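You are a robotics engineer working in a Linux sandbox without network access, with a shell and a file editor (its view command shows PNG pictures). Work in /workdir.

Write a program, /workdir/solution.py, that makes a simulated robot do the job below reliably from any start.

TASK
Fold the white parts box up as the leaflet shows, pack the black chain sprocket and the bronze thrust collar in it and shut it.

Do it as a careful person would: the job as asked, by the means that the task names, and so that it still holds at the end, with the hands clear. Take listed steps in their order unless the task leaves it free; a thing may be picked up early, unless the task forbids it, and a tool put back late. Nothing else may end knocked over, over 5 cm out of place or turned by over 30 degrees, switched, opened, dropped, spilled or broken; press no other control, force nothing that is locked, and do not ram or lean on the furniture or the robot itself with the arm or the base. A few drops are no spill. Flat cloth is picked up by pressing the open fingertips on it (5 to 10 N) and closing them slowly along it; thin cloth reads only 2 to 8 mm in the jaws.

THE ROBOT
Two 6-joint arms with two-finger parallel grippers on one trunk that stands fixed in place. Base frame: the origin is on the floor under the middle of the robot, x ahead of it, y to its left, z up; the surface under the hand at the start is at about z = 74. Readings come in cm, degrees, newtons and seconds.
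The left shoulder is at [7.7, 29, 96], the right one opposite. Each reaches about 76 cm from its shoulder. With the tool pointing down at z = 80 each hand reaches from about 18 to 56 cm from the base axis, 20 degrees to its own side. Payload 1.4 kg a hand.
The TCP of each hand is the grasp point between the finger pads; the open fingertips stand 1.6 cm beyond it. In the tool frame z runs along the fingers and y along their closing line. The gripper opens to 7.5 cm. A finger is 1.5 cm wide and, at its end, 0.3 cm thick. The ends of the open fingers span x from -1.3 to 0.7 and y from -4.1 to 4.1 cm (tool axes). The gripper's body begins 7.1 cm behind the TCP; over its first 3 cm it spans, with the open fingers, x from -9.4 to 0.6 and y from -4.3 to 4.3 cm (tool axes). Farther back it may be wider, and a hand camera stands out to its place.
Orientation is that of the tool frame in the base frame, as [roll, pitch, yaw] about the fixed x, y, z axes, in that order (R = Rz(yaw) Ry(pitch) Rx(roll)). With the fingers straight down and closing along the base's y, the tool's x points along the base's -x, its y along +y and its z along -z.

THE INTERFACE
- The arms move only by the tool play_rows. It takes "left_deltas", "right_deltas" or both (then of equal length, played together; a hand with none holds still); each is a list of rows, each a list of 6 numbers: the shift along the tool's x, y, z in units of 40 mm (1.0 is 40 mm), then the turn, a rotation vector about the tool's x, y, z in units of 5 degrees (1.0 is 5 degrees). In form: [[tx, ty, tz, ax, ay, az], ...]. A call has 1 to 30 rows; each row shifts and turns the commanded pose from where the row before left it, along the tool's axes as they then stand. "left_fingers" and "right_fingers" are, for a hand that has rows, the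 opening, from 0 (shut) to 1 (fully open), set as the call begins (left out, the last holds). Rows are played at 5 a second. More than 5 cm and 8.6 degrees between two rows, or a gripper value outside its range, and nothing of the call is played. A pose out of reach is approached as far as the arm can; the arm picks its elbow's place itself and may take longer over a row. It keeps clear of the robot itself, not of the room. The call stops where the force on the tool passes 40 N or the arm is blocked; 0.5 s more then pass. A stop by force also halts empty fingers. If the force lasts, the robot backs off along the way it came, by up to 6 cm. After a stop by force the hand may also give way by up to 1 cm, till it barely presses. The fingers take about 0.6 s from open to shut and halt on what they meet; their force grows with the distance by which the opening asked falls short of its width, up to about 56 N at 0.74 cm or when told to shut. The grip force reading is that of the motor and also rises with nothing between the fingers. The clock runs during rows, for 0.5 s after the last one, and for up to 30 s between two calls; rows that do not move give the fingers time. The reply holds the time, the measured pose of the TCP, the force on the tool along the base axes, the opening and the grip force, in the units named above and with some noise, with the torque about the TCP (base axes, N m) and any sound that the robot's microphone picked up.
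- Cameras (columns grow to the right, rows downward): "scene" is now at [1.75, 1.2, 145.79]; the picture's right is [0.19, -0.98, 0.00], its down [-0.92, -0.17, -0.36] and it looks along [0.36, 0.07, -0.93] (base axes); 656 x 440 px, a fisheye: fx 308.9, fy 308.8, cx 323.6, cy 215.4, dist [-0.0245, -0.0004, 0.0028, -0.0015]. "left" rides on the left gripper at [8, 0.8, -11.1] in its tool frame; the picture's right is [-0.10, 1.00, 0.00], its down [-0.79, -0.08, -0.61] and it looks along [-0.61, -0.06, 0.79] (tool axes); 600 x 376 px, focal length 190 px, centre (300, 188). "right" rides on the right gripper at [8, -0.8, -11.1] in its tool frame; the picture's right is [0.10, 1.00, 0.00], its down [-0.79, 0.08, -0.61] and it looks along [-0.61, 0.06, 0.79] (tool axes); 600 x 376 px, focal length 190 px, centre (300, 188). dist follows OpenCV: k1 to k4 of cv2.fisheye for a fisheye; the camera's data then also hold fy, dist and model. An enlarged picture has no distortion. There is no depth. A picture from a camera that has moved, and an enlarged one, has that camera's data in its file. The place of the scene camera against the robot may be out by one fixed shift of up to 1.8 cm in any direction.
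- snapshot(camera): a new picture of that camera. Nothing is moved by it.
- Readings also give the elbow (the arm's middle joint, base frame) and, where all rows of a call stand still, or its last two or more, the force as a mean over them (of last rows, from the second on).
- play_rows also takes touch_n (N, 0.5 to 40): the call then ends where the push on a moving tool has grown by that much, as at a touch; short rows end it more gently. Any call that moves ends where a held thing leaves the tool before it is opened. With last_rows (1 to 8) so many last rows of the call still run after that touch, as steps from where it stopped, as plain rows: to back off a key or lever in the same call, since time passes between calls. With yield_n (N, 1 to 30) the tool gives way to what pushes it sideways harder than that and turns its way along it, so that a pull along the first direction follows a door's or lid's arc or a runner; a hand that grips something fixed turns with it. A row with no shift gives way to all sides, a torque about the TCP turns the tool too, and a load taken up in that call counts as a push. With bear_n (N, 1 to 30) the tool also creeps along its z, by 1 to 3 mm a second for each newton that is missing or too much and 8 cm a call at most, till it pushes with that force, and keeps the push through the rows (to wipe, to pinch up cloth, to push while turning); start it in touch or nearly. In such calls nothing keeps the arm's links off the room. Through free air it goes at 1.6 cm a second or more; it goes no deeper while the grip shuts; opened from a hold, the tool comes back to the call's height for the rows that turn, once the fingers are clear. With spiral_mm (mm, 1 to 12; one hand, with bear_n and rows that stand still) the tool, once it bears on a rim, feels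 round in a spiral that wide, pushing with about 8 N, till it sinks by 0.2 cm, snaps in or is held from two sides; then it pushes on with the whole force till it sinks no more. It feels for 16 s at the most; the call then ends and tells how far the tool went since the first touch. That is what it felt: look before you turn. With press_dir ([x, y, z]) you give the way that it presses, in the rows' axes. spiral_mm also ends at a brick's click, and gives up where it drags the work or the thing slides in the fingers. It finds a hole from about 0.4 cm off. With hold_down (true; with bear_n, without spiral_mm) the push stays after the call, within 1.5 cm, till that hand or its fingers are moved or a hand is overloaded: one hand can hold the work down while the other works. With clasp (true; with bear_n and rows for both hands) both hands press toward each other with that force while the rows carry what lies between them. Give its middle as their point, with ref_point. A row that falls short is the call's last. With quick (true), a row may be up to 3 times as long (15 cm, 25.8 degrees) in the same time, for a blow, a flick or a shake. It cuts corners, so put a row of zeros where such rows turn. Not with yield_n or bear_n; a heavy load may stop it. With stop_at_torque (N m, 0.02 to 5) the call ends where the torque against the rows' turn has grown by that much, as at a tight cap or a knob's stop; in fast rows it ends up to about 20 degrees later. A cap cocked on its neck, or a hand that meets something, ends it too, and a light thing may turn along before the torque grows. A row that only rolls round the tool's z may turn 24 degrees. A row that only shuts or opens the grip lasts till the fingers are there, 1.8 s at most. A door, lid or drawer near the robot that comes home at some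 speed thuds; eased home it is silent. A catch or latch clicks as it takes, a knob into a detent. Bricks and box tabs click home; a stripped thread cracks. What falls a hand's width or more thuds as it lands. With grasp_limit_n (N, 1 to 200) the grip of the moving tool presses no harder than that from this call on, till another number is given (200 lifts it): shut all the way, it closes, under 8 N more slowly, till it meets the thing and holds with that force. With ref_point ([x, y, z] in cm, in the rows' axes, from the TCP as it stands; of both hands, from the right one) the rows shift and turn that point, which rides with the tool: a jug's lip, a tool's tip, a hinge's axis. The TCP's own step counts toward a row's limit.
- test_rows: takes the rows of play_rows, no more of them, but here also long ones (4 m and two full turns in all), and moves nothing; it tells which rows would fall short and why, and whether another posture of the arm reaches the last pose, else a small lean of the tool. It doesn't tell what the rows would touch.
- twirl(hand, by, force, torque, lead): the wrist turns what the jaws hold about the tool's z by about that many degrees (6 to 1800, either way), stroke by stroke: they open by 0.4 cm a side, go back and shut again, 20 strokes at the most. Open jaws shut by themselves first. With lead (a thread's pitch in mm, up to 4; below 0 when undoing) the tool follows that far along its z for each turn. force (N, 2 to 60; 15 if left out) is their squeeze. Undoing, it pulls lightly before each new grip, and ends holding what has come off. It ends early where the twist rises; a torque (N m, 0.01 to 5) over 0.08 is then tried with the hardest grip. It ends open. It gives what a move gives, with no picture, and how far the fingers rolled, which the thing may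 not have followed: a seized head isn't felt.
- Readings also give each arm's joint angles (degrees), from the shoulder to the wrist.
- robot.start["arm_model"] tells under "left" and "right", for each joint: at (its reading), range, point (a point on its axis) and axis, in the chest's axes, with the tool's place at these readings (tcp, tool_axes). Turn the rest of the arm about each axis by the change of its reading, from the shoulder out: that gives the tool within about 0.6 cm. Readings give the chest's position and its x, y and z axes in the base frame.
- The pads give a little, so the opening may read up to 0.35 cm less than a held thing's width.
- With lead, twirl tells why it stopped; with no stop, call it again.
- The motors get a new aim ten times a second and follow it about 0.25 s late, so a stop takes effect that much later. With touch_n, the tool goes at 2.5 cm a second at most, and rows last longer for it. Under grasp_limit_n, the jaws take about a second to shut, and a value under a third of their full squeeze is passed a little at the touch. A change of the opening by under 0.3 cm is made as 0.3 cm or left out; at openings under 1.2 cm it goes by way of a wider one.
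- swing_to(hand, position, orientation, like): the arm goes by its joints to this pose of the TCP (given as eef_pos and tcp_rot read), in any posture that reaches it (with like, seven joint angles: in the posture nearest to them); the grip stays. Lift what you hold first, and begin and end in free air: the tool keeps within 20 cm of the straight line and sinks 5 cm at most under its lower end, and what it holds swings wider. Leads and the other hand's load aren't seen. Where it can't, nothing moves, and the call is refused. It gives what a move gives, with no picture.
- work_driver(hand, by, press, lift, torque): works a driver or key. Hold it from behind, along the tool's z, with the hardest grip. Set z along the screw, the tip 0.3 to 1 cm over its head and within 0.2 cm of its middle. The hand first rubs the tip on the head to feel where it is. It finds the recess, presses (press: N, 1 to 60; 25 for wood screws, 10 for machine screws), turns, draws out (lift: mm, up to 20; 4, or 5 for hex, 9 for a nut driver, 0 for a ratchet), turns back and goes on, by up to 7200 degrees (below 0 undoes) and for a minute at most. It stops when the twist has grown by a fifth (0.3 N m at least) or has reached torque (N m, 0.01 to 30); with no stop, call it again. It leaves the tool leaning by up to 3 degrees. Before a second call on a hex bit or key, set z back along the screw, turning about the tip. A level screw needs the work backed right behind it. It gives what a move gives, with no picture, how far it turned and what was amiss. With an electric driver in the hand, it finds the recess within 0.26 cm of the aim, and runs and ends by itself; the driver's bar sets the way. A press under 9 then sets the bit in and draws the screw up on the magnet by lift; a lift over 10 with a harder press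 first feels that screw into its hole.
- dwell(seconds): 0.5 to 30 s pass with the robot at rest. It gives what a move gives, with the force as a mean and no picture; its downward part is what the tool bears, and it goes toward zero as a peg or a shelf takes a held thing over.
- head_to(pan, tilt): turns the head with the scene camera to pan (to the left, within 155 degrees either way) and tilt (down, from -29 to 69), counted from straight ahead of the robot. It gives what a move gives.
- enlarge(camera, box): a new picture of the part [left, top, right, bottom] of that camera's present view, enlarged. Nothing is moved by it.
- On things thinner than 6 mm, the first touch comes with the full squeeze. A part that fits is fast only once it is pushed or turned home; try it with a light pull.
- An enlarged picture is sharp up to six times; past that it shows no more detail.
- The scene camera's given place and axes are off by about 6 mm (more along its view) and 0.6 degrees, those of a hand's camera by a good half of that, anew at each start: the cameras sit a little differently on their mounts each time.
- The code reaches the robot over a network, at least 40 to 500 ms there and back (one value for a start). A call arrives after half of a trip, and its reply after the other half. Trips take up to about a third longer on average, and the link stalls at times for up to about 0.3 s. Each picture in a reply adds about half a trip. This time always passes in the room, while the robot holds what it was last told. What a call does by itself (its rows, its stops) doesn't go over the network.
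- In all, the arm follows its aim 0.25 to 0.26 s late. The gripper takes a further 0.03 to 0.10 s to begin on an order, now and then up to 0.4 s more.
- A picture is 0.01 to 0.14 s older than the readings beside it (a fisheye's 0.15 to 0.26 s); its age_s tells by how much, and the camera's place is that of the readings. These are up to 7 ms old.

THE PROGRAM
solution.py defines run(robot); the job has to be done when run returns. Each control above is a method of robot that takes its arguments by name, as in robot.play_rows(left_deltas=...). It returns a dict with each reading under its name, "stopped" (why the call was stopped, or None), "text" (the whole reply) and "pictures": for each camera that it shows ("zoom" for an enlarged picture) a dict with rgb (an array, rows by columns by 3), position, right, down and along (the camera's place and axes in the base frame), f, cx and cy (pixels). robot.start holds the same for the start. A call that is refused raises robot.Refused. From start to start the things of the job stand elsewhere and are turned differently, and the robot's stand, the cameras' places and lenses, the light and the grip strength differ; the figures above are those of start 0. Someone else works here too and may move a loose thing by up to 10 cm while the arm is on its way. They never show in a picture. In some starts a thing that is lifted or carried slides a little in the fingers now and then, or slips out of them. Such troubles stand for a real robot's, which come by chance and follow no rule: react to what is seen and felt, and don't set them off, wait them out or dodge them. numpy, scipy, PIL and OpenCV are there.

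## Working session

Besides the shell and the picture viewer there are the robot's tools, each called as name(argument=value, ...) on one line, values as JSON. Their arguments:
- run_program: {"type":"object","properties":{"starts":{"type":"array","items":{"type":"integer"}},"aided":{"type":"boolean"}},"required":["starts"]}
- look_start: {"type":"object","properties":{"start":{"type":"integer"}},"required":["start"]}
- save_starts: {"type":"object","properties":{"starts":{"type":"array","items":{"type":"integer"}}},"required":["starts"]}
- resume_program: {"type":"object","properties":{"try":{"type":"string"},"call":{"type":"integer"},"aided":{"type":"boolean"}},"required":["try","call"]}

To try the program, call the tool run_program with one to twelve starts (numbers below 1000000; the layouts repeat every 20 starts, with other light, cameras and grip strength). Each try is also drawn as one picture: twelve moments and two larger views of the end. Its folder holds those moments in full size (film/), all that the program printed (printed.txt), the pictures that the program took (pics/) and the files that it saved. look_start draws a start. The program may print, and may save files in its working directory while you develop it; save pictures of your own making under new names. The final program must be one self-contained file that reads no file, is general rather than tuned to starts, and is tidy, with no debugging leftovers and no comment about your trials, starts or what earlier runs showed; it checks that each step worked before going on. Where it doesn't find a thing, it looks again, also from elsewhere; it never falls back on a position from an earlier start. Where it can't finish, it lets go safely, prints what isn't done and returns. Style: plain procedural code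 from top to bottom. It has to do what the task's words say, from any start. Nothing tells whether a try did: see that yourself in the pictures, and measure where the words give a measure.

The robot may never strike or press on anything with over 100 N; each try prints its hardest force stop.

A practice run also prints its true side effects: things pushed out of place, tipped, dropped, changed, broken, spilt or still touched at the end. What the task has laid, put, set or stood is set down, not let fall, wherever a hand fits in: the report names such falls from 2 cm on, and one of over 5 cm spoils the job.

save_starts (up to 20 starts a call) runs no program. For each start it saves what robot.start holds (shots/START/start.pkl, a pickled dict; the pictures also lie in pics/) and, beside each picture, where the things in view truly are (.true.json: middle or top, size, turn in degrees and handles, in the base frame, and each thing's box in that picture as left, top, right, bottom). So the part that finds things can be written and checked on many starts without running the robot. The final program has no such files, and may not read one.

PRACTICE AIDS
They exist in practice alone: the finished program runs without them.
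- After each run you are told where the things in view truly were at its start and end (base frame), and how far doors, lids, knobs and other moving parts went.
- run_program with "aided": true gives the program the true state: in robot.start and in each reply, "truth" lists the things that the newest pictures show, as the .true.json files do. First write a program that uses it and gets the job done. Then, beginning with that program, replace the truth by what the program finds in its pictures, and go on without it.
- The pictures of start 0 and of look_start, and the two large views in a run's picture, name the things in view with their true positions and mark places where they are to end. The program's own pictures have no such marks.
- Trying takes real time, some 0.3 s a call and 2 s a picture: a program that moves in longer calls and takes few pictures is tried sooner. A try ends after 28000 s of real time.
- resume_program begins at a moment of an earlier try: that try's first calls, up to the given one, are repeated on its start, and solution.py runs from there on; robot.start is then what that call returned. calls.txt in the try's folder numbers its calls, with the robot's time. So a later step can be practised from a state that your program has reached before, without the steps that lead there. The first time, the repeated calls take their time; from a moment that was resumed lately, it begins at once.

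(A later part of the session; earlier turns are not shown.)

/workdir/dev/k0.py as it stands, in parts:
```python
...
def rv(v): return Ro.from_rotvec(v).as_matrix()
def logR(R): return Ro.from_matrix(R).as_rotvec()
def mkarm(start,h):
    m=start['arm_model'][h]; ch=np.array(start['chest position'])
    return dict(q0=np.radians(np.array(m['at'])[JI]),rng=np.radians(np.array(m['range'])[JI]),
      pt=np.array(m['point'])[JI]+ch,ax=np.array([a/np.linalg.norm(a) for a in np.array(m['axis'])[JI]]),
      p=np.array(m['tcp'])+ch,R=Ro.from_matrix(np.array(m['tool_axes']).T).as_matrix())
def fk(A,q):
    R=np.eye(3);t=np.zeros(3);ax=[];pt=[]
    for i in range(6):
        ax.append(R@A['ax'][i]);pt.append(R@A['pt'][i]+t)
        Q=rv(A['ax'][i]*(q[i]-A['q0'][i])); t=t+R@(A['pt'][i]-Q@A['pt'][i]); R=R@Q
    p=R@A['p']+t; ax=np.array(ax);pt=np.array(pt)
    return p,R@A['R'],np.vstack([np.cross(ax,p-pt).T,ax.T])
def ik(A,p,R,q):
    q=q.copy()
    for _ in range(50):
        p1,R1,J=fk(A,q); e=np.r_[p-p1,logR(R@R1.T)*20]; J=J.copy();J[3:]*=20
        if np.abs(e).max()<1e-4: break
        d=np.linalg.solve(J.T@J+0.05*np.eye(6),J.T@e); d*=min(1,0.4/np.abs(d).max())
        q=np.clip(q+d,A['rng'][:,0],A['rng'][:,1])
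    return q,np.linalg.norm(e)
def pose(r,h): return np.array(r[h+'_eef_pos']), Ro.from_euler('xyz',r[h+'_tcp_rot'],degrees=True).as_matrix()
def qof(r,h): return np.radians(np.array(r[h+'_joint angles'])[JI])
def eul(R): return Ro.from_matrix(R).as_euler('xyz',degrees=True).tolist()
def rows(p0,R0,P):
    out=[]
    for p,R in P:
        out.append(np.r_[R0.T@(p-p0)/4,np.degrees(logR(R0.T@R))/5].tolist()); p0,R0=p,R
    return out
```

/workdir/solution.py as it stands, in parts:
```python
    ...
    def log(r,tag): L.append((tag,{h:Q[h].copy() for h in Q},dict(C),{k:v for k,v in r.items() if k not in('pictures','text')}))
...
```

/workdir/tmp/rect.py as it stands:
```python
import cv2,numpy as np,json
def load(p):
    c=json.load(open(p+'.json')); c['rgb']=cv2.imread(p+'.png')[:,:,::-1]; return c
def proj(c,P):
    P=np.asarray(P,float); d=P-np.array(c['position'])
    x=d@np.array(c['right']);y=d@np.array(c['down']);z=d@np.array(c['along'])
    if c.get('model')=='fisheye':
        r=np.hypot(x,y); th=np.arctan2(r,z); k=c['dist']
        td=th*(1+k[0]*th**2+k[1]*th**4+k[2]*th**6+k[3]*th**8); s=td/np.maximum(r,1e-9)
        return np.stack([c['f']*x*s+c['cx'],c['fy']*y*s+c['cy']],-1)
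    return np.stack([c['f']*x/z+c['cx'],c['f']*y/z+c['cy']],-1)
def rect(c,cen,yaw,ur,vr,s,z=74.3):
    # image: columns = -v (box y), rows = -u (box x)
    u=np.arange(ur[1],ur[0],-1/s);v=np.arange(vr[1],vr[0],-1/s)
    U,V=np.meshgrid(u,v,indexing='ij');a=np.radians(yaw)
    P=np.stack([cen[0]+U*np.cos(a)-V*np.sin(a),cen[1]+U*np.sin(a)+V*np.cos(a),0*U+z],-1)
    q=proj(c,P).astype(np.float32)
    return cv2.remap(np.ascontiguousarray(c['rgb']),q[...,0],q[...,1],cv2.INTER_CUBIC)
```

```bash
cd /workdir; ls runs/005_start1 runs/005_start1/pics; cat > tmp/an.py <<'E'
exec(open('dev/k0.py').read())
am,ch,L=pickle.load(open('runs/005_start1/log.pkl','rb'))
st={'arm_model':am,'chest position':ch}
for h in ('right','left'):
    A=mkarm(st,h); prev=None
    print(h)
    for tag,Q,C,r in L:
        q=qof(r,h); p,R=pose(r,h); pf,Rf,J=fk(A,q)
        q2=ik(A,p,R,q)[0]
        d=np.degrees(Q[h]-(prev if prev is not None else Q[h])); prev=Q[h]
        if h=='left' and tag!='rand': continue
        if tag=='still' and L.index((tag,Q,C,r)) if False else False: continue
        print(tag[:4],'dq',np.round(d).astype(int),'cmd-meas',np.degrees(Q[h]-q2),'fkerr',round(np.linalg.norm(pf-p),2))
E
python3 tmp/an.py | awk 'NR<14 || NR>34' 
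```

```text
runs/005_start1:
calls.txt
film
film.png
log.pkl
pics
printed.txt
solution.py

runs/005_start1/pics:
000_left.json
000_left.png
000_right.json
000_right.png
000_scene.json
000_scene.png
085_scene.json
085_scene.png
086_zoom.json
086_zoom.png
088_zoom.json
088_zoom.png
right
swin dq [0 0 0 0 0 0] cmd-meas [-0.06 -1.6   0.68 -1.57  0.14  2.74] fkerr 0.03
rand dq [  2   4   1  13   9 -25] cmd-meas [ 0.64  1.04  0.44  1.86  1.35 -1.5 ] fkerr 0.03
stil dq [0 0 0 0 0 0] cmd-meas [ 0.56  1.04  0.43  1.65  0.81 -0.9 ] fkerr 0.03
rand dq [ -6  -5  -8 -24  -4  32] cmd-meas [-0.49 -1.85 -0.85 -1.94 -0.93  1.79] fkerr 0.04
stil dq [0 0 0 0 0 0] cmd-meas [-0.45 -1.79 -0.82 -1.6  -0.77  1.  ] fkerr 0.03
rand dq [  8  -1   2  18  -4 -17] cmd-meas [ 0.72 -1.89  0.72  1.12 -0.93 -0.74] fkerr 0.02
stil dq [0 0 0 0 0 0] cmd-meas [ 0.7  -1.91  0.75  1.01 -0.93 -0.56] fkerr 0.03
rand dq [-2 -1  4  5 -9 16] cmd-meas [-0.54 -1.85  0.86  1.6  -1.15  1.17] fkerr 0.04
stil dq [0 0 0 0 0 0] cmd-meas [-0.56 -1.75  0.84  1.52 -0.97  0.65] fkerr 0.01
rand dq [ -5  -3   1  -3   0 -29] cmd-meas [-0.72 -1.48  0.38 -0.63 -0.81 -1.85] fkerr 0.03
stil dq [0 0 0 0 0 0] cmd-meas [-0.66 -1.42  0.29 -0.54 -0.73 -0.98] fkerr 0.04
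rand dq [ -3  13  -1 -21  12  44] cmd-meas [-0.44  1.31 -0.35 -1.98  1.14  2.18] fkerr 0.03
home dq [ 2 -7 -1 -2  9 -1] cmd-meas [ 0.69 -1.92 -0.77 -1.58  1.19 -0.78] fkerr 0.04
step dq [0 0 0 1 1 1] cmd-meas [ 0.74 -1.43 -0.37 -0.73  0.95 -0.04] fkerr 0.03
step dq [0 0 0 1 1 1] cmd-meas [ 0.82 -0.96 -0.05  0.1   1.25  0.75] fkerr 0.05
step dq [0 0 0 1 1 1] cmd-meas [ 0.65 -0.55  0.38  0.66  0.9   1.07] fkerr 0.05
step dq [0 0 0 1 1 1] cmd-meas [ 0.64 -0.16  0.74  1.25  0.99  1.06] fkerr 0.03
step dq [0 0 0 1 1 1] cmd-meas [0.54 0.13 0.87 0.98 0.92 0.97] fkerr 0.06
step dq [0 0 0 1 1 1] cmd-meas [0.53 0.57 1.14 1.21 0.8  1.06] fkerr 0.03
step dq [0 0 0 1 1 1] cmd-meas [0.33 0.95 0.57 1.37 0.75 0.78] fkerr 0.02
step dq [0 0 0 1 1 1] cmd-meas [0.6  1.35 0.59 1.43 1.1  0.87] fkerr 0.03
step dq [0 0 0 1 1 1] cmd-meas [0.45 1.28 0.76 1.42 0.99 0.65] fkerr 0.01
step dq [0 0 0 1 1 1] cmd-meas [0.46 1.2  0.73 1.36 0.9  1.  ] fkerr 0.04
step dq [ 0  0  0 -1 -1 -1] cmd-meas [0.09 0.74 0.37 0.52 0.22 0.23] fkerr 0.01
step dq [ 0  0  0 -1 -1 -1] cmd-meas [-0.14  0.38 -0.09 -0.14 -0.53 -0.5 ] fkerr 0.02
step dq [ 0  0  0 -1 -1 -1] cmd-meas [-0.41 -0.01 -0.46 -0.94 -0.97 -1.06] fkerr 0.01
step dq [ 0  0  0 -1 -1 -1] cmd-meas [-0.59 -0.43 -0.78 -1.35 -0.9  -1.02] fkerr 0.06
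step dq [ 0  0  0 -1 -1 -1] cmd-meas [-0.64 -0.7  -1.19 -1.25 -0.97 -1.  ] fkerr 0.04
step dq [ 0  0  0 -1 -1 -1] cmd-meas [-0.56 -1.18 -0.62 -1.5  -0.92 -0.85] fkerr 0.03
step dq [ 0  0  0 -1 -1 -1] cmd-meas [-0.52 -1.53 -0.85 -1.57 -1.03 -0.73] fkerr 0.04
step dq [ 0  0  0 -1 -1 -1] cmd-meas [-0.76 -1.61 -0.96 -1.61 -1.25 -1.09] fkerr 0.03
step dq [ 0  0  0 -1 -1 -1] cmd-meas [-0.6  -1.7  -0.92 -1.69 -0.98 -1.16] fkerr 0.02
step dq [ 0  0  0 -1 -1 -1] cmd-meas [-0.5  -1.41 -1.13 -1.48 -1.08 -0.78] fkerr 0.08
step dq [0 0 0 1 1 1] cmd-meas [-0.08 -0.98 -0.74 -0.7  -0.28  0.04] fkerr 0.05
step dq [0 0 0 1 1 1] cmd-meas [ 0.13 -0.56 -0.36  0.06  0.32  0.75] fkerr 0.03
step dq [0 0 0 1 1 1] cmd-meas [ 0.4  -0.18  0.07  0.62  0.98  1.22] fkerr 0.04
step dq [0 0 0 1 1 1] cmd-meas [0.65 0.23 0.35 1.33 0.87 1.06] fkerr 0.03
step dq [0 0 0 1 1 1] cmd-meas [0.47 0.57 0.64 1.27 0.93 0.89] fkerr 0.01
step dq [0 0 0 1 1 1] cmd-meas [0.48 0.93 0.63 1.35 0.82 0.91] fkerr 0.04
step dq [0 0 0 1 1 1] cmd-meas [0.46 1.13 0.71 1.38 0.77 0.9 ] fkerr 0.04
step dq [0 0 0 1 1 1] cmd-meas [0.42 1.51 0.42 1.46 0.79 0.79] fkerr 0.06
step dq [0 0 0 1 1 1] cmd-meas [0.52 1.48 0.12 1.78 1.01 0.72] fkerr 0.06
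step dq [0 0 0 1 1 1] cmd-meas [0.53 1.44 0.1  2.01 1.03 1.06] fkerr 0.02
left
rand dq [  3  -4  -7 -15   9  21] cmd-meas [ 0.43 -1.86 -1.13 -1.34  0.9   1.38] fkerr 0.07
rand dq [  4  -4  11   5   1 -19] cmd-meas [ 0.56 -1.58  1.12  0.85  0.98 -1.15] fkerr 0.02
rand dq [-5  6  4 24 -5  5] cmd-meas [-0.68  1.5   0.2   1.53 -0.62  0.89] fkerr 0.03
rand dq [ -3   8  -1 -19  -3 -16] cmd-meas [-0.62  1.06 -0.79 -1.7  -0.92 -1.33] fkerr 0.05
rand dq [ -8  -1  -2  -4   9 -13] cmd-meas [-0.64  0.12 -0.63 -1.58  1.15 -1.17] fkerr 0.03
rand dq [  6 -10 -11  10 -17  31] cmd-meas [ 0.54 -1.29 -0.89  1.26 -1.17  1.79] fkerr 0.02
rand dq [ 1 12  7 -5 10 16] cmd-meas [ 0.39  0.52  1.74 -1.98  0.91  1.04] fkerr 0.05
rand dq [ -1  -4   3  15 -15 -13] cmd-meas [-0.05 -1.34  0.04  2.03 -1.01 -1.29] fkerr 0.02
rand dq [ -5   4   3  -3  11 -25] cmd-meas [-0.4   1.1   0.42 -0.92  1.16 -1.18] fkerr 0.07
rand dq [ -2  -4  -4 -24   7 -11] cmd-meas [-0.56 -1.71 -0.66 -2.01  1.17 -1.12] fkerr 0.05
rand dq [  6  -5   6  16 -14  11] cmd-meas [ 0.52 -1.96  1.4   1.11 -1.19  1.3 ] fkerr 0.04
rand dq [  9   2 -11  -4  17  19] cmd-meas [ 0.51  0.24 -1.23 -1.02  1.44  1.26] fkerr 0.04
rand dq [ -8   6  -4  12 -12  10] cmd-meas [-0.64  1.33 -1.24  1.67 -1.19  0.81] fkerr 0.03
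rand dq [ 11 -13  13 -23  -1 -20] cmd-meas [ 0.61 -1.91  1.48 -2.36 -0.67 -1.19] fkerr 0.04
rand dq [ -1   6  -8  28  -2 -12] cmd-meas [-0.42  1.12 -0.49  1.4  -0.78 -1.09] fkerr 0.04
rand dq [  0  -4  -3 -10  12  -1] cmd-meas [-0.54 -1.67 -0.83 -1.58  1.07 -0.87] fkerr 0.03
```

```bash
cd /workdir; python3 -c "
import cv2,numpy as np
p='runs/005_start1/pics/'
a=[cv2.imread(p+f'{i:03d}_zoom.png') for i in (69,71)]
cv2.imwrite('tmp/a.png',np.hstack(a))
"
```

```text
[ WARN:0@0.030] global loadsave.cpp:275 findDecoder imread_('runs/005_start1/pics/069_zoom.png'): can't open/read file: check file path/integrity
[ WARN:0@0.030] global loadsave.cpp:275 findDecoder imread_('runs/005_start1/pics/071_zoom.png'): can't open/read file: check file path/integrity
Traceback (most recent call last):
  File "<string>", line 5, in <module>
    cv2.imwrite('tmp/a.png',np.hstack(a))
    ~~~~~~~~~~~^^^^^^^^^^^^^^^^^^^^^^^^^^
cv2.error: OpenCV(4.12.0) :-1: error: (-5:Bad argument) in function 'imwrite'
> Overload resolution failed:
>  - img data type = object is not supported
>  - Expected Ptr<cv::UMat> for argument 'img'
```

View /workdir/tmp/a.png

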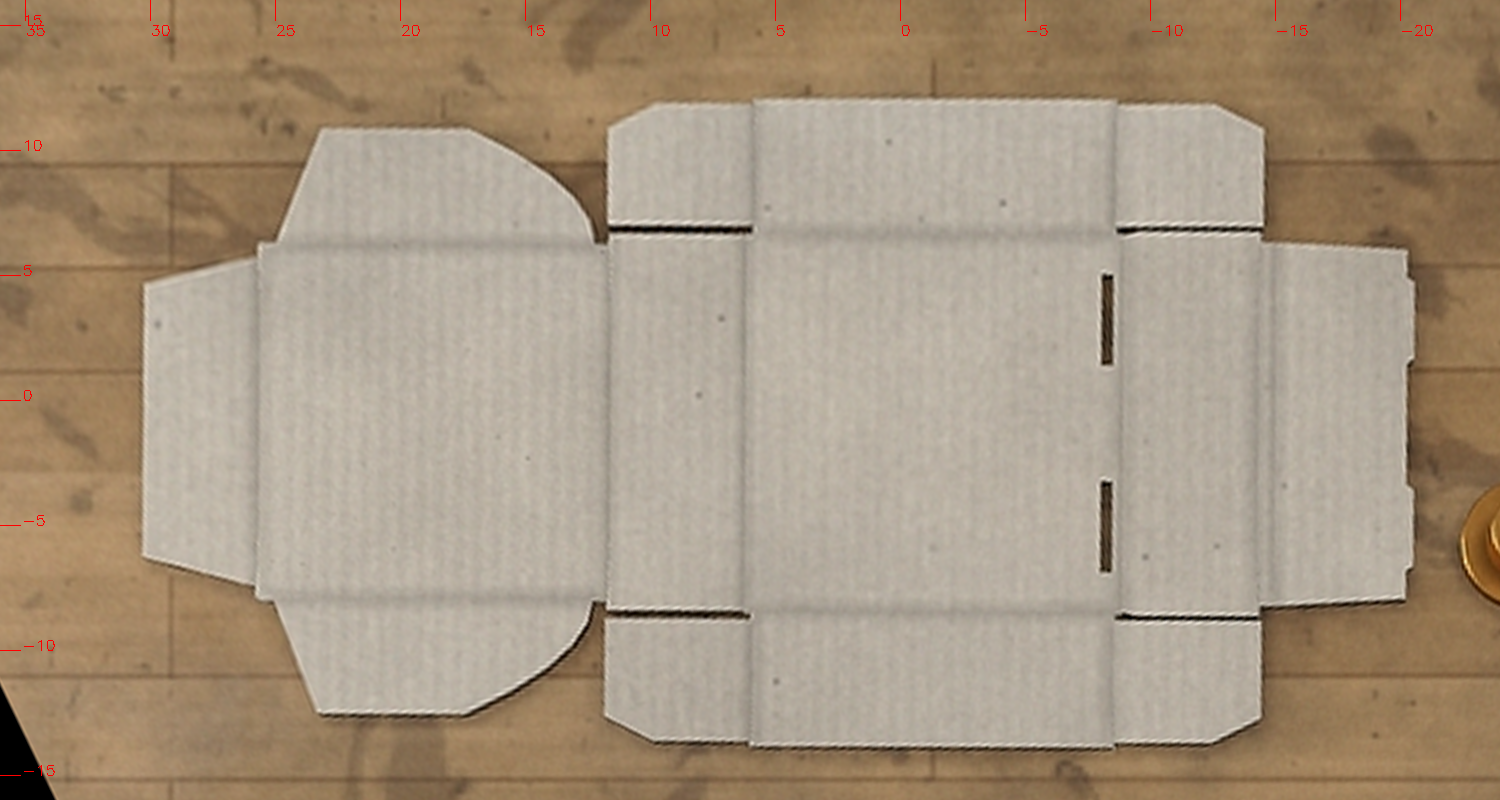

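```bash
cd /workdir; python3 -c "
import cv2,numpy as np
p='runs/005_start1/pics/'
a=[cv2.imread(p+f'{i:03d}_zoom.png') for i in (86,88)]
cv2.imwrite('tmp/a.png',np.hstack(a))
"
```

```text
(no output)
```

View /workdir/tmp/a.png

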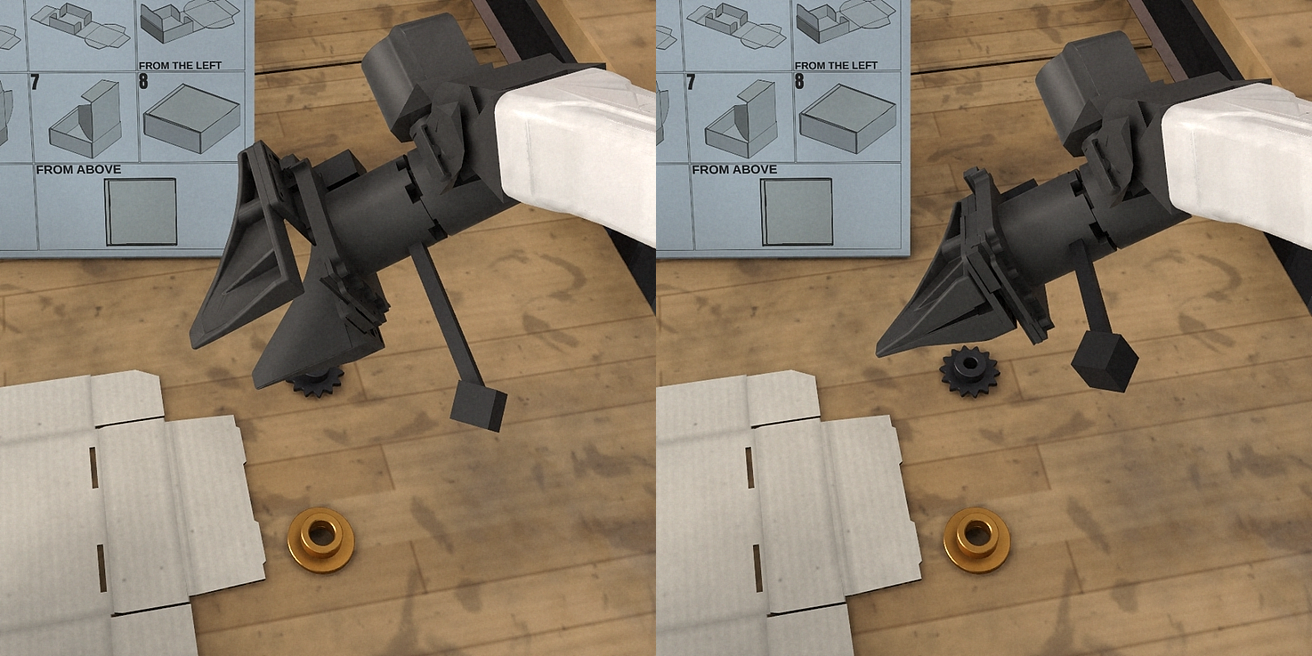

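```bash
cd /workdir; cat > tmp/an2.py <<'E'
exec(open('dev/k0.py').read())
am,ch,L=pickle.load(open('runs/005_start1/log.pkl','rb'))
st={'arm_model':am,'chest position':ch}
for h in ('right','left'):
    A=mkarm(st,h); X=[];Y=[]
    for tag,Q,C,r in L:
        if tag not in('still','step'): continue
        q=qof(r,h); p,R=pose(r,h); q2=ik(A,p,R,q)[0]; J=fk(A,q2)[2].copy(); J[:3]/=100
        Y.append(J.T@np.r_[r.get(h+'_mean force',r[h+'_force']),r[h+'_moment']]); X.append(Q[h]-q2)
    X=np.array(X);Y=np.array(Y)
    for i in range(6):
        c=np.polyfit(X[:,i],Y[:,i],1); print(h,i,c,np.std(Y[:,i]-np.polyval(c,X[:,i])).round(3))
print(L[-1][3].keys())
# poses for square-on views
A=mkarm(st,'right'); cam=np.array([2,0,146.])
for p in ([40,0,100],[42,-5,105],[38,5,100]):
  p=np.array(p,float); d=(p-cam)/np.linalg.norm(p-cam)
  z=np.array([0.3,1,0.]);z-=z@d*d;z/=np.linalg.norm(z)
  for nm,R in (('y',np.c_[np.cross(d,z),d,z]),('-y',np.c_[np.cross(-d,z),-d,z]),('x',np.c_[d,np.cross(z,d),z]),('-x',np.c_[-d,np.cross(z,-d),z])):
    q,e=ik(A,p,R,np.radians([20,10,90,0,90,0.])); print(p,nm,np.degrees(q),round(e,2))
E
python3 tmp/an2.py
```

```text
right 0 [-19.13  -0.01] 0.11
right 1 [-12.29  -0.03] 0.359
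right 2 [-41.55  -0.1 ] 0.492
right 3 [-3.17 -0.08] 0.498
right 4 [2.03 0.02] 0.089
right 5 [-5.14 -0.  ] 0.036
left 0 [-21.68  -0.02] 0.097
left 1 [-12.8  -0. ] 0.332
left 2 [-34.47   0.13] 0.48
left 3 [-4.68  0.03] 0.475
left 4 [1.27 0.01] 0.117
left 5 [-5.65 -0.  ] 0.03
dict_keys(['stopped', 'time_s', 'left_eef_pos', 'left_tcp_rot', 'left_force', 'left_mean force', 'left_moment', 'left_opening', 'left_gripper_force', 'left_joint angles', 'left_elbow', 'right_eef_pos', 'right_tcp_rot', 'right_force', 'right_mean force', 'right_moment', 'right_opening', 'right_gripper_force', 'right_joint angles', 'right_elbow', "left joints allow a turn about the tool's z of", "right joints allow a turn about the tool's z of", 'chest position', 'chest axes', 'head pan, tilt', 'truth'])
[ 40.   0. 100.] y [  28.     35.46  143.81  -88.     38.88 -118.  ] 7.44
[ 40.   0. 100.] -y [ 20.38  29.69 128.86 -84.51  31.48  64.88] 0.0
[ 40.   0. 100.] x [ 25.96  20.28 142.03 -86.15  36.87 -27.67] 0.0
[ 40.   0. 100.] -x [ 21.31  43.83 127.05 -88.    30.91 118.  ] 11.32
[ 42.  -5. 105.] y [  18.2    19.35  143.36  -82.19   30.56 -118.  ] 2.9
[ 42.  -5. 105.] -y [ 12.47  17.01 126.21 -64.68  24.93  56.11] 0.0
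[ 42.  -5. 105.] x [ 17.26   5.95 139.43 -65.14  29.64 -35.81] 0.0
[ 42.  -5. 105.] -x [ 12.99  28.98 128.34 -78.55  25.43 118.  ] 9.96
[ 38.   5. 100.] y [  37.05   40.13  140.68  -88.     46.14 -114.75] 10.28
[ 38.   5. 100.] -y [ 28.25  34.66 126.11 -88.    37.8   69.42] 1.19
[ 38.   5. 100.] x [ 34.34  25.74 139.01 -88.    43.56 -23.6 ] 2.24
[ 38.   5. 100.] -x [ 29.25  49.08 122.68 -88.    35.72 118.  ] 12.79
```

```bash
cd /workdir; cat > dev/k1.py <<'E'
LAG_UP=np.radians([0.52,1.3,0.7,1.4,0.9,0.9]); LAG_DN=np.radians([0.58,1.65,0.85,1.55,0.95,0.95])
DOWN=np.diag([-1.,1,-1])
S={}; HANDS=('left','right'); LOG=[]
def init(robot):
    S['robot']=robot; S['r']=robot.start
    for h in HANDS:
        S[h]=dict(A=mkarm(robot.start,h),cmd=None)
    take(robot.start)
def take(r):
    if 'left_eef_pos' not in r: return r
    S['r']=r
    for h in HANDS:
        H=S[h]; H['p'],H['R']=pose(r,h); H['q']=ik(H['A'],H['p'],H['R'],qof(r,h))[0]
    if r.get('stopped'): print('STOPPED',r['stopped'])
    return r
def swing(h,p,R,like=None):
    kw={} if like is None else dict(like=np.insert(np.degrees(like),2,0).tolist())
    take(S['robot'].swing_to(hand=h,position=list(map(float,p)),orientation=eul(R),**kw))
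    H=S[h]; H['cmd']=(np.array(p,float),R); H['qc']=ik(H['A'],H['cmd'][0],R,H['q'])[0]; H['qd']=H['q'].copy(); H['off']=H['qc']-H['q']
def interp(a,b,t): return a[0]+(b[0]-a[0])*t, a[1]@rv(logR(a[1].T@b[1])*t)
def plan(h,way,v,w=6.0):
    H=S[h]; cur=fk(H['A'],H['qd'])[:2]; q=H['qd']; Q=[]
    for nx in way:
        nx=(np.array(nx[0],float),nx[1])
        n=int(np.ceil(max(np.linalg.norm(nx[0]-cur[0])/(v*0.2),np.degrees(np.linalg.norm(logR(cur[1].T@nx[1])))/w,1e-6)))
        for k in range(n):
            q,e=ik(H['A'],*interp(cur,nx,(k+1)/n),q)
            if e>0.3: print('IK short',h,round(e,2),np.degrees(q))
            Q.append(q)
        cur=nx
    return Q
def play(Qs,fingers=None,still=1,**kw):
    fingers=fingers or {}
    n=max([len(v) for v in Qs.values()]+[1]); R={}
    for h in set(Qs)|set(fingers):
        H=S[h]; Q=list(Qs.get(h,[])); Q+=[Q[-1] if Q else H['qd']]*(n+still-len(Q)); R[h]=[]
        for q in Q:
            d=q-H['qd']; H['qd']=q
            H['off']=np.clip(H['off']+12*d,np.minimum(-LAG_DN,H['off']*(d==0)),np.maximum(LAG_UP,H['off']*(d==0)))
            H['qc']=np.clip(q+H['off'],H['A']['rng'][:,0],H['A']['rng'][:,1])
            R[h].append(fk(H['A'],H['qc'])[:2])
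    # subdivide rows that are too long
    out={h:[] for h in R}
    for k in range(n+still):
        m=1
        for h in R:
            a=S[h]['cmd'];b=R[h][k]
            m=max(m,int(np.ceil(max(np.linalg.norm(b[0]-a[0])/4.9,np.degrees(np.linalg.norm(logR(a[1].T@b[1])))/8.5))))
        for h in R:
            a=S[h]['cmd'];b=R[h][k]; out[h]+=rows(*a,[interp(a,b,(j+1)/m) for j in range(m)]); S[h]['cmd']=b
    N=len(next(iter(out.values())))
    for i in range(0,N,30):
        a={h+'_deltas':out[h][i:i+30] for h in out}
        if i==0: a.update({h+'_fingers':float(f) for h,f in fingers.items()})
        r=take(S['robot'].play_rows(**a,**kw))
    return r
def move(h,way,v=10,fingers=None,w=6.0,still=1,**kw):
    return play({h:plan(h,way,v,w)},None if fingers is None else {h:fingers},still,**kw)
def err(h):
    H=S[h]; p,R,_=fk(H['A'],H['qd']); return H['p']-p, np.degrees(logR(H['R']@R.T))
def settle(h,tol=0.12,n=3):
    H=S[h]
    for _ in range(n):
        e=H['qd']-H['q']
        if np.linalg.norm(err(h)[0])<tol: break
        now=H['qc']-H['q']
        edge=np.where(e>0,np.maximum(now,0.8*LAG_UP),np.minimum(now,-0.8*LAG_DN))
        H['off']=np.where(np.abs(e)>np.radians(0.08),edge,H['off'])
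        play({h:[H['qd']]},still=1)
def tr(name,r=None):
    for t in (r or S['r']).get('truth',[]):
        if t['name']==name: return t
def savelog(): pickle.dump((S['robot'].start['arm_model'],S['robot'].start['chest position'],LOG),open('log.pkl','wb'))
E
cat dev/k0.py dev/k1.py > solution.py; cat >> solution.py <<'E'
def run(robot):
    init(robot)
    swing('left',[30,45,97],DOWN); swing('right',[36,-25,98],DOWN)
    r=robot.head_to(pan=-7,tilt=45); cam=np.array(robot.snapshot(camera='scene')['pictures']['scene']['position'])
    p=np.array([42,-5,105.]); d=(p-cam)/np.linalg.norm(p-cam)
    z=np.array([0.3,1,0.]);z-=z@d*d;z/=np.linalg.norm(z)
    def pic(tag,r): LOG.append((tag,{h:dict(S[h]) for h in HANDS},r['pictures'],S['r']['right_opening']))
    for nm,R in (('-y',np.c_[np.cross(-d,z),-d,z]),('x',np.c_[d,np.cross(z,d),z])):
        move('right',[(p,R)],fingers=1); print(nm,err('right')); settle('right'); print(err('right'))
        pic(nm,robot.enlarge(camera='scene',box=[280,140,460,300]))
        play({},{'right':0},still=4)
        pic(nm,robot.enlarge(camera='scene',box=[280,140,460,300]))
    move('right',[([36,-25,98],DOWN)],fingers=1)
    rng=np.random.default_rng(1)
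    for h,c in (('right',[40,2,88]),('left',[40,14,88])):
        for k in range(14):
            p=np.array(c)+rng.uniform(-1,1,3)*[6,6,5]
            R=rv(np.radians([0,0,rng.uniform(-50,50)+(30 if h=='right' else -30)]))@DOWN@rv(np.radians([rng.uniform(-20,20),rng.uniform(-10,35),0]))
            if ik(S[h]['A'],p,R,S[h]['q'])[1]>0.1: continue
            move(h,[(p,R)],fingers=0); e0=err(h); settle(h); print(h,*e0,*err(h))
            pic(h,robot.snapshot(camera=h))
        move(h,[([32,-35 if h=='right' else 40,98],DOWN)])
    print(r.get('truth') is not None, len(S['r']['truth']))
    savelog()
E
```

```text
(no output)
```

run_program(starts=[1], aided=true)

```text
start 1: the program ran to its end; ended at 93 s after 67 calls; force stops 0; side effects: none; picture: runs/006_start1/film.png
truly, at the start (base frame, cm): white parts box middle [43.1, 10.2, 74.1], turned 0.0 degrees; black chain sprocket middle [53.2, -16.7, 74.8], turned -79.0 degrees; white parts box inside top [43.1, 10.4, 74.3], turned 0.0 degrees; bronze thrust collar middle [38.2, -13.8, 74.8], turned 54.0 degrees; white parts box left lid wing middle [33.9, 30.9, 74.1], turned to 0.0 degrees (shut 90.0, open 0.0); white parts box lid flap middle [43.3, 40.0, 74.1], turned to 0.0 degrees (shut 90.0, open 0.0); white parts box lid middle [43.2, 30.5, 74.1], turned to 0.0 degrees (shut 90.0, open 0.0); white parts box left back ear middle [32.8, 20.5, 74.1], turned to 0.0 degrees (shut 90.0, open 0.0); white parts box back wall middle [43.2, 20.6, 74.1], turned to -0.0 degrees (shut 90.0, open 0.0); white parts box right lid wing middle [52.5, 30.8, 74.1], turned to 0.0 degrees (shut 90.0, open 0.0); white parts box left side middle [32.7, 10.3, 74.1], turned to -0.0 degrees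 (shut 90.0, open 0.0); white parts box right back ear middle [53.6, 20.4, 74.1], turned to 0.0 degrees (shut 90.0, open 0.0)
truly, at the end (base frame, cm): white parts box middle [43.1, 10.2, 74.1], turned 0.0 degrees; black chain sprocket middle [53.2, -16.7, 74.8], turned -79.0 degrees; white parts box inside top [43.1, 10.4, 74.3], turned 0.0 degrees; bronze thrust collar middle [38.2, -13.8, 74.8], turned 54.0 degrees; white parts box left lid wing middle [33.9, 30.9, 74.1], turned to 0.0 degrees (shut 90.0, open 0.0); white parts box lid flap middle [43.3, 40.0, 74.1], turned to 0.0 degrees (shut 90.0, open 0.0); white parts box lid middle [43.2, 30.5, 74.1], turned to 0.0 degrees (shut 90.0, open 0.0); white parts box left back ear middle [32.8, 20.5, 74.1], turned to 0.0 degrees (shut 90.0, open 0.0); white parts box back wall middle [43.2, 20.6, 74.1], turned to -0.0 degrees (shut 90.0, open 0.0); white parts box right lid wing middle [52.5, 30.8, 74.1], turned to 0.0 degrees (shut 90.0, open 0.0); white parts box right back ear middle [53.6, 20.4, 74.1], turned to 0.0 degrees (shut 90.0, open 0.0); white parts box left side middle [32.7, 10.3, 74.1], turned to -0.0 degrees (shut 90.0, open 0.0); white parts box inner wall middle [43.1, -6.4, 74.1], turned to -0.0 degrees (shut 90.0, open 0.0); white parts box wall top middle [43.1, -3.3, 74.1], turned to -0.0 degrees (shut 90.0, open 0.0); white parts box left front ear middle [32.7, 0.0, 74.1], turned to -0.0 degrees (shut 90.0, open 0.0); white parts box right side middle [53.6, 10.2, 74.1], turned to -0.0 degrees (shut 90.0, open 0.0)
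truly, parts that move: white parts box left lid wing turns from 90 (shut) to 0 (open) degrees: 0 at the start, 0 to 0 on the way, 0 at the end; white parts box lid flap turns from 90 (shut) to 0 (open) degrees: 0 at the start, 0 to 0 on the way, 0 at the end; white parts box lid turns from 90 (shut) to 0 (open) degrees: 0 at the start, 0 to 0 on the way, 0 at the end; white parts box left back ear turns from 90 (shut) to 0 (open) degrees: 0 at the start, 0 to 0 on the way, 0 at the end; white parts box back wall turns from 90 (shut) to 0 (open) degrees: -0 at the start, -0 to -0 on the way, -0 at the end; white parts box right lid wing turns from 90 (shut) to 0 (open) degrees: 0 at the start, 0 to 0 on the way, 0 at the end; white parts box left side turns from 90 (shut) to 0 (open) degrees: -0 at the start, -0 to -0 on the way, -0 at the end; white parts box right back ear turns from 90 (shut) to 0 (open) degrees: 0 at the start, 0 to 0 on the way, 0 at the end
-y (array([ 0.05,  0.05, -0.41]), array([-0.38,  0.71, -0.36]))
(array([ 0.05, -0.15, -0.11]), array([-0.03, -0.02, -0.12]))
x (array([-0.03,  0.08,  0.22]), array([0.11, 0.06, 0.05]))
(array([-0.07, -0.07, -0.34]), array([-0.07,  0.79,  0.05]))
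right [-0.51  0.05 -0.05] [0.2  0.18 0.01] [ 0.05 -0.09 -0.03] [-0.2   0.04  0.07]
right [ 0.1  -0.19 -0.28] [-0.4   0.36 -0.28] [-0.05 -0.03  0.08] [-0.14 -0.11  0.03]
left [-0.12 -0.13 -0.07] [-0.09 -0.15 -0.34] [ 0.01  0.2  -0.41] [0.49 0.47 0.08]
left [-0.11  0.1  -0.4 ] [ 0.09  0.5  -0.06] [ 0.16 -0.28  0.15] [-0.62 -0.55 -0.09]
left [ 0.11  0.03 -0.22] [-0.24 -0.36  0.01] [ 0.05 -0.18 -0.01] [-0.23 -0.26 -0.19]
left [-0.03  0.07  0.11] [ 0.08 -0.13  0.01] [ 0.11 -0.1   0.1 ] [ 0.01 -0.34  0.21]
left [ 0.18 -0.27 -0.39] [ 0.13 -0.05  0.07] [0.02 0.18 0.03] [0.06 0.02 0.08]
left [-0.21 -0.01  0.05] [-0.12  0.12 -0.24] [-0.01 -0.09  0.01] [ 0.02  0.12 -0.17]
left [ 0.03  0.23 -0.26] [0.32 0.16 0.07] [-0.1  -0.03  0.12] [ 0.24  0.21 -0.34]
left [-0.09  0.42 -0.03] [0.36 0.57 0.11] [-0.02 -0.01 -0.05] [-0.17  0.1  -0.12]
True 16
```

```bash
cd /workdir; cat > tmp/an3.py <<'E'
exec(open('dev/k0.py').read())
import sys;sys.path.insert(0,'tmp')
from rect import *
am,ch,L=pickle.load(open('runs/006_start1/log.pkl','rb'))
s=25;out=[]
for tag,H,P,op in L[:4]:
    c=P['zoom'];H=H['right']
    a=np.arange(-12,11,1/s);z=np.arange(-19,4,1/s)
    Z,Aa=np.meshgrid(z,a,indexing='ij')
    X=np.stack([Aa,0*Z,Z],-1) if tag=='-y' else np.stack([0*Z,Aa,Z],-1)
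    q=proj(c,X@H['R'].T+H['p']).astype(np.float32)
    im=cv2.remap(np.ascontiguousarray(c['rgb']),q[...,0],q[...,1],cv2.INTER_CUBIC)[:,:,::-1].copy()
    im=(255*(im/255.)**0.6).astype(np.uint8)
    for k in range(-12,11,2): cv2.line(im,((k+12)*s,0),((k+12)*s,999),(0,0,255) if k==0 else (0,200,200),1);cv2.putText(im,str(k),((k+12)*s,12),0,.45,(0,0,255))
    for k in range(-18,4,2): cv2.line(im,(0,(k+19)*s),(999,(k+19)*s),(0,0,255) if k==0 else (0,200,200),1);cv2.putText(im,str(k),(0,(k+19)*s),0,.45,(0,0,255))
    out.append(im)
cv2.imwrite('tmp/a.png',np.vstack([np.hstack(out[:2]),np.hstack(out[2:])]))
E
python3 tmp/an3.py
```

```text
(no output)
```

View /workdir/tmp/a.png

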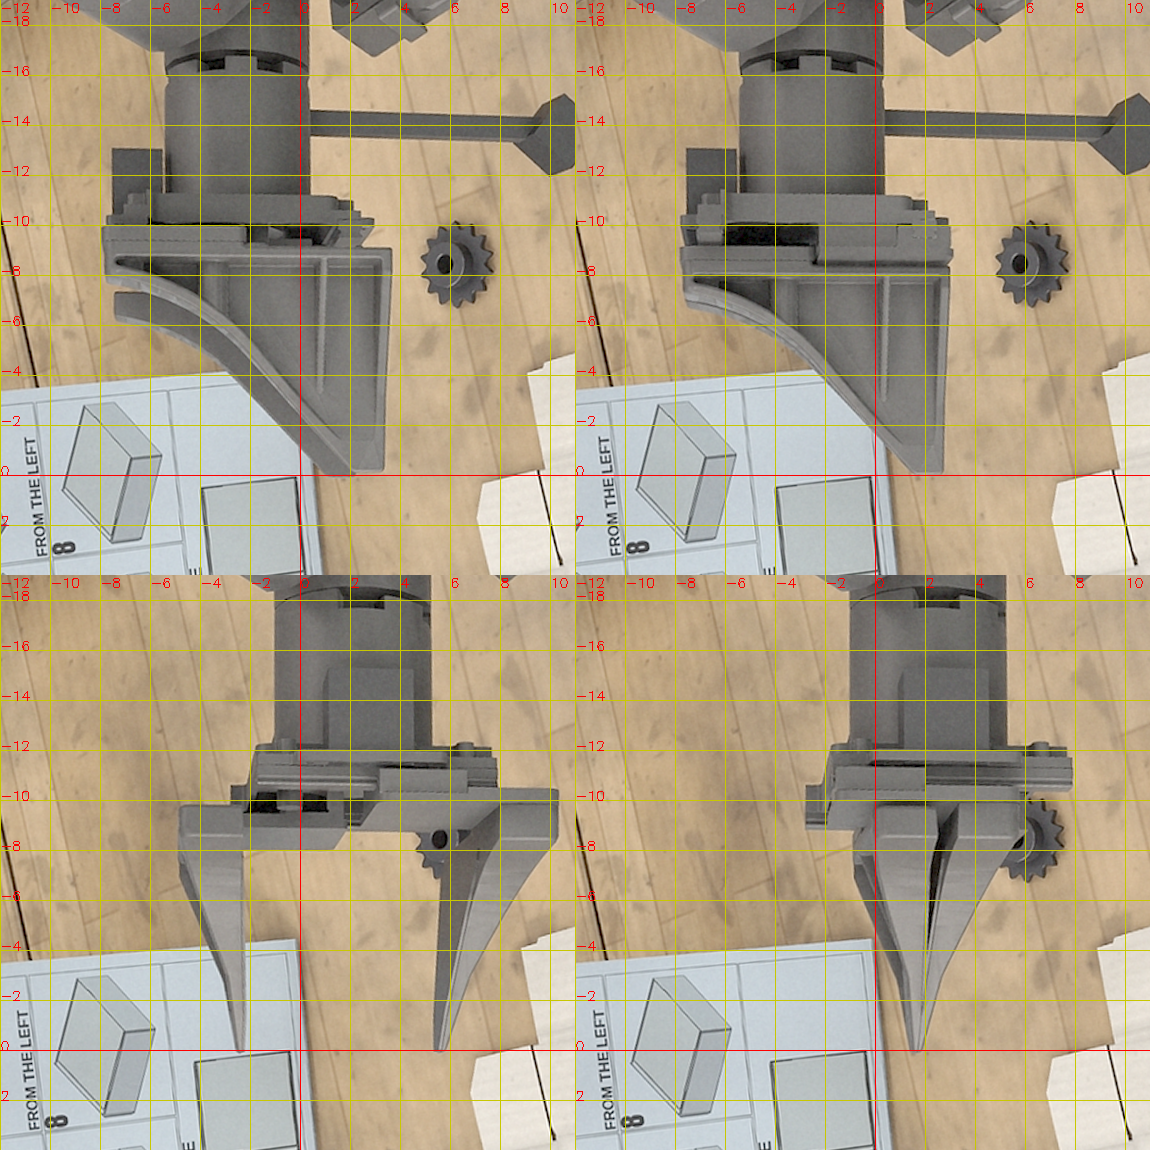

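```bash
cd /workdir; python3 -c "
import cv2,numpy as np,pickle
p='runs/003_start1/pics/'
a=[cv2.imread(p+f'{i:03d}_zoom.png') for i in (9,10)]
am,ch,L=pickle.load(open('runs/006_start1/log.pkl','rb'))
b=[list(L[i][2].values())[0]['rgb'][:,:,::-1] for i in (4,7)]
b=[cv2.copyMakeBorder(x,0,0,0,56,0) for x in b]
cv2.imwrite('tmp/a.png',np.vstack([np.hstack(a),np.hstack(b)]))
"
```

```text
(no output)
```

View /workdir/tmp/a.png

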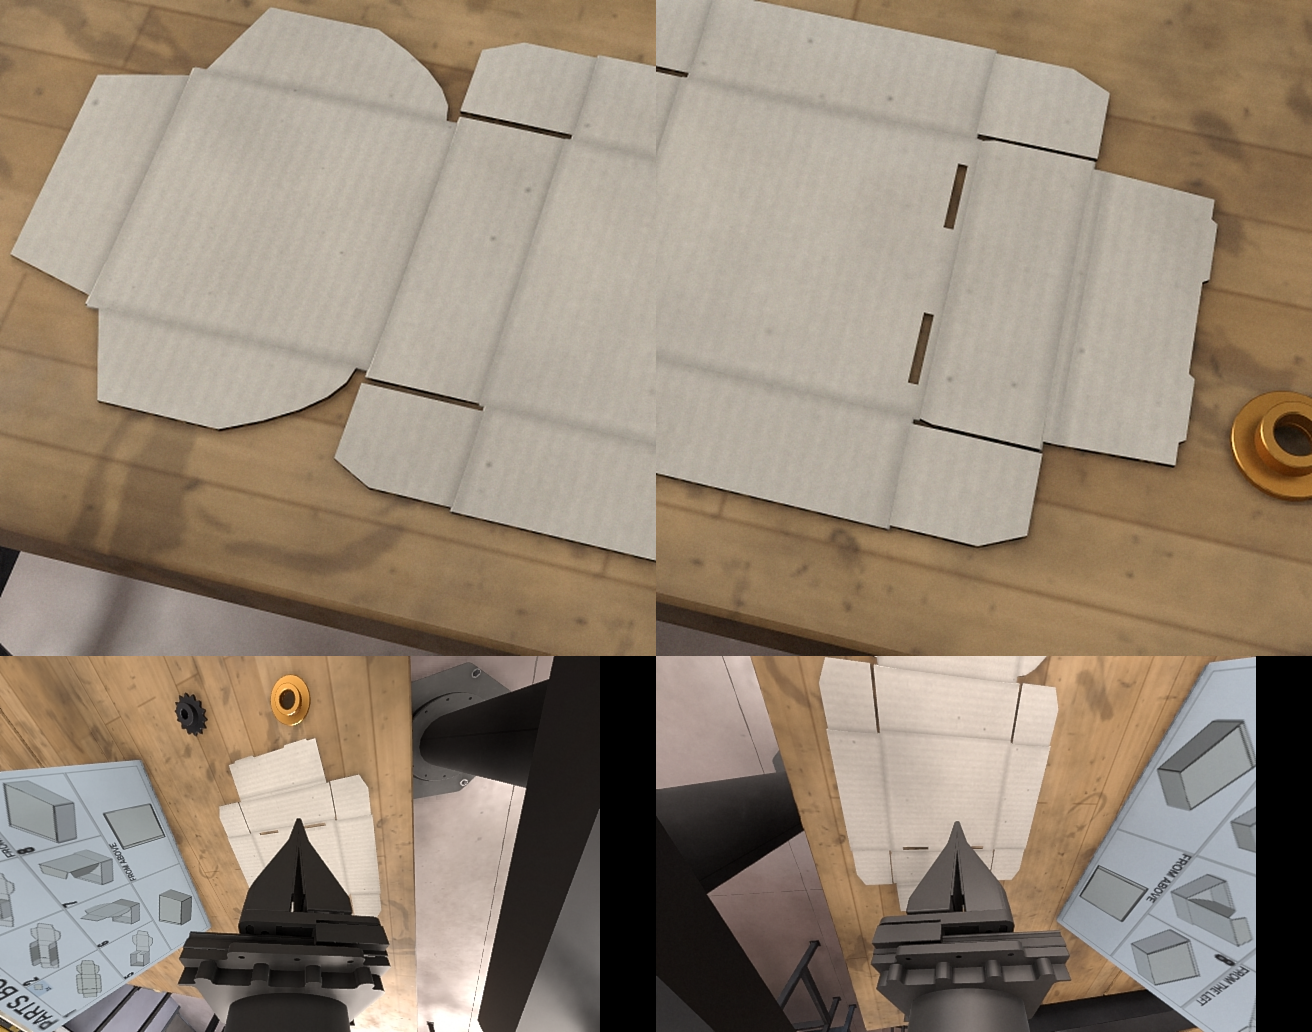

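```bash
cd /workdir; cat > tmp/fitout.py <<'E'
exec(open('dev/k0.py').read())
import sys;sys.path.insert(0,'tmp')
from rect import *
from scipy.optimize import least_squares
from scipy.ndimage import map_coordinates
V=np.array([[0,31.94],[5.64,31.94],[6.78,27.49],[7.31,27.4],[7.25,26.53],[11.95,24.76],[11.95,18.8],[10.7,16.3],[9.3,14.65],[8.2,13.9],[7.25,13.7],
 [7.65,13.1],[7.65,7.7],[8.0,7.4],[8.0,13.2],[12.0,13.2],[13.0,11.3],[13.0,7.4],[13.17,7.3],[13.17,-7.3],[13.0,-7.4],[13.0,-11.3],[12.0,-13.2],[8.0,-13.2],[8,-7.4],[7.8,-8],[7.8,-13.1],
 [7.3,-13.3],[7.05,-19.05],[5.9,-19.05],[5.8,-19.35],[2.5,-19.35],[2.4,-19.05],[0,-19.05],
 [2.4,-6.7],[6,-6.7],[6,-7.15],[2.4,-7.15]])
E_=[(0,1),(1,2),(4,5),(5,6),(6,7),(7,8),(8,9),(9,10),(11,12),(13,14),(14,15),(15,16),(16,17),(18,19),(20,21),(21,22),(22,23),(23,24),(25,26),(27,28),(28,29),(30,31),(32,33),(35,34),(36,35),(37,36),(34,37),(3,4),(2,3)]
cams=[load(f'runs/003_start1/pics/{i:03d}_zoom') for i in (8,9,10)]
def pts(V):
    P=[];N=[];I=[]
    for k,(a,b) in enumerate(E_):
        L=np.linalg.norm(V0[b]-V0[a]); n=max(2,int(L/0.4))
        for s in (1,-1):
            for t in (np.arange(n)+0.8)/(n+0.6):
                p=V[a]+(V[b]-V[a])*t; d=(V0[b]-V0[a])/L
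                P.append([s*p[0],p[1],0]);N.append([-s*d[1],d[0],0]);I.append(k)
    return np.array(P),np.array(N),np.array(I)
V0=V.copy()
def W(x,P): return P@rv(x[3:6]).T+x[:3]
x=np.array([43.1-0.9,10.2-1.4,74.3,0,0,0.]); dV=np.zeros_like(V)
for it,rg in enumerate((0.5,0.3,0.2,0.12,0.12)):
    P,N,I=pts(V+dV); obs=[]
    for c in cams:
        g=c['rgb'][:,:,2].astype(float); s=np.linspace(-rg,rg,41)
        q=proj(c,W(x,P[:,None]+N[:,None]*s[None,:,None])); ok=((q>2)&(q<652)).all((1,2))
        pr=map_coordinates(g,[q[...,1]-0.5,q[...,0]-0.5],order=3,mode='nearest'); d=-np.gradient(pr,axis=1); j=d.argmax(1)
        ok&=(j>0)&(j<40)
        q0=q[np.arange(len(q)),j]; t=proj(c,W(x,P+np.cross(N,[0,0,1])*0.1))-proj(c,W(x,P)); n=np.c_[t[:,1],-t[:,0]];n/=np.linalg.norm(n,axis=1)[:,None]
        obs.append((ok,q0,n))
    def res(z):
        dv=z[6:].reshape(-1,2); P=pts(V+dv)[0]; o=[]
        for c,(ok,q0,n) in zip(cams,obs): o.append((((proj(c,W(z,P))-q0)*n).sum(1))[ok])
        VV=V+dv
        return np.r_[np.concatenate(o),dv.ravel()*(1 if it>0 else 100),100*(VV[18,0]+VV[19,0]-2*13.17),100*(VV[14,1]+VV[23,1]),100*dv[0,0],100*dv[33,0]]
    z=least_squares(res,np.r_[x,dV.ravel()],loss='soft_l1',f_scale=0.5,max_nfev=8); x=z.x[:6];dV=z.x[6:].reshape(-1,2)
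    print(x,np.degrees(x[3:]),np.median(np.abs(z.fun)))
for i,v in enumerate(V+dV): print(i,v,end='; ')
E
python3 tmp/fitout.py
```

```text
[42.27  8.83 74.17 -0.01  0.03 -0.01] [-0.62  1.51 -0.5 ] 0.3760737231906806
[42.44  8.84 73.81 -0.    0.01 -0.  ] [-0.11  0.42 -0.25] 0.12164919929421991
[42.81  8.91 73.11 -0.    0.   -0.01] [-0.25  0.1  -0.33] 0.11139804129927466
[42.81  8.91 73.1  -0.    0.   -0.01] [-0.27  0.07 -0.33] 0.113229860225872
[42.81  8.91 73.11 -0.    0.   -0.01] [-0.26  0.08 -0.33] 0.11553815999753914
0 [ 0.   32.22]; 1 [ 5.56 32.22]; 2 [ 6.74 27.58]; 3 [ 7.31 27.6 ]; 4 [ 7.3  26.86]; 5 [11.91 25.05]; 6 [11.91 18.99]; 7 [10.57 16.43]; 8 [ 9.23 14.77]; 9 [ 8.14 14.04]; 10 [ 7.22 13.84]; 11 [ 7.67 13.1 ]; 12 [7.66 7.7 ]; 13 [7.98 7.4 ]; 14 [ 7.99 13.36]; 15 [11.97 13.36]; 16 [12.98 11.33]; 17 [12.97  7.4 ]; 18 [13.16  7.3 ]; 19 [13.18 -7.3 ]; 20 [12.98 -7.4 ]; 21 [ 12.99 -11.34]; 22 [ 11.98 -13.35]; 23 [  8.   -13.36]; 24 [ 8.  -7.4]; 25 [ 7.82 -8.  ]; 26 [  7.82 -13.1 ]; 27 [  7.42 -13.31]; 28 [  7.1  -19.19]; 29 [  5.9 -19.2]; 30 [  5.8 -19.5]; 31 [  2.5 -19.5]; 32 [  2.4 -19.2]; 33 [ -0.  -19.2]; 34 [ 2.36 -6.79]; 35 [ 6.04 -6.79]; 36 [ 6.06 -7.27]; 37 [ 2.36 -7.27]; 
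```

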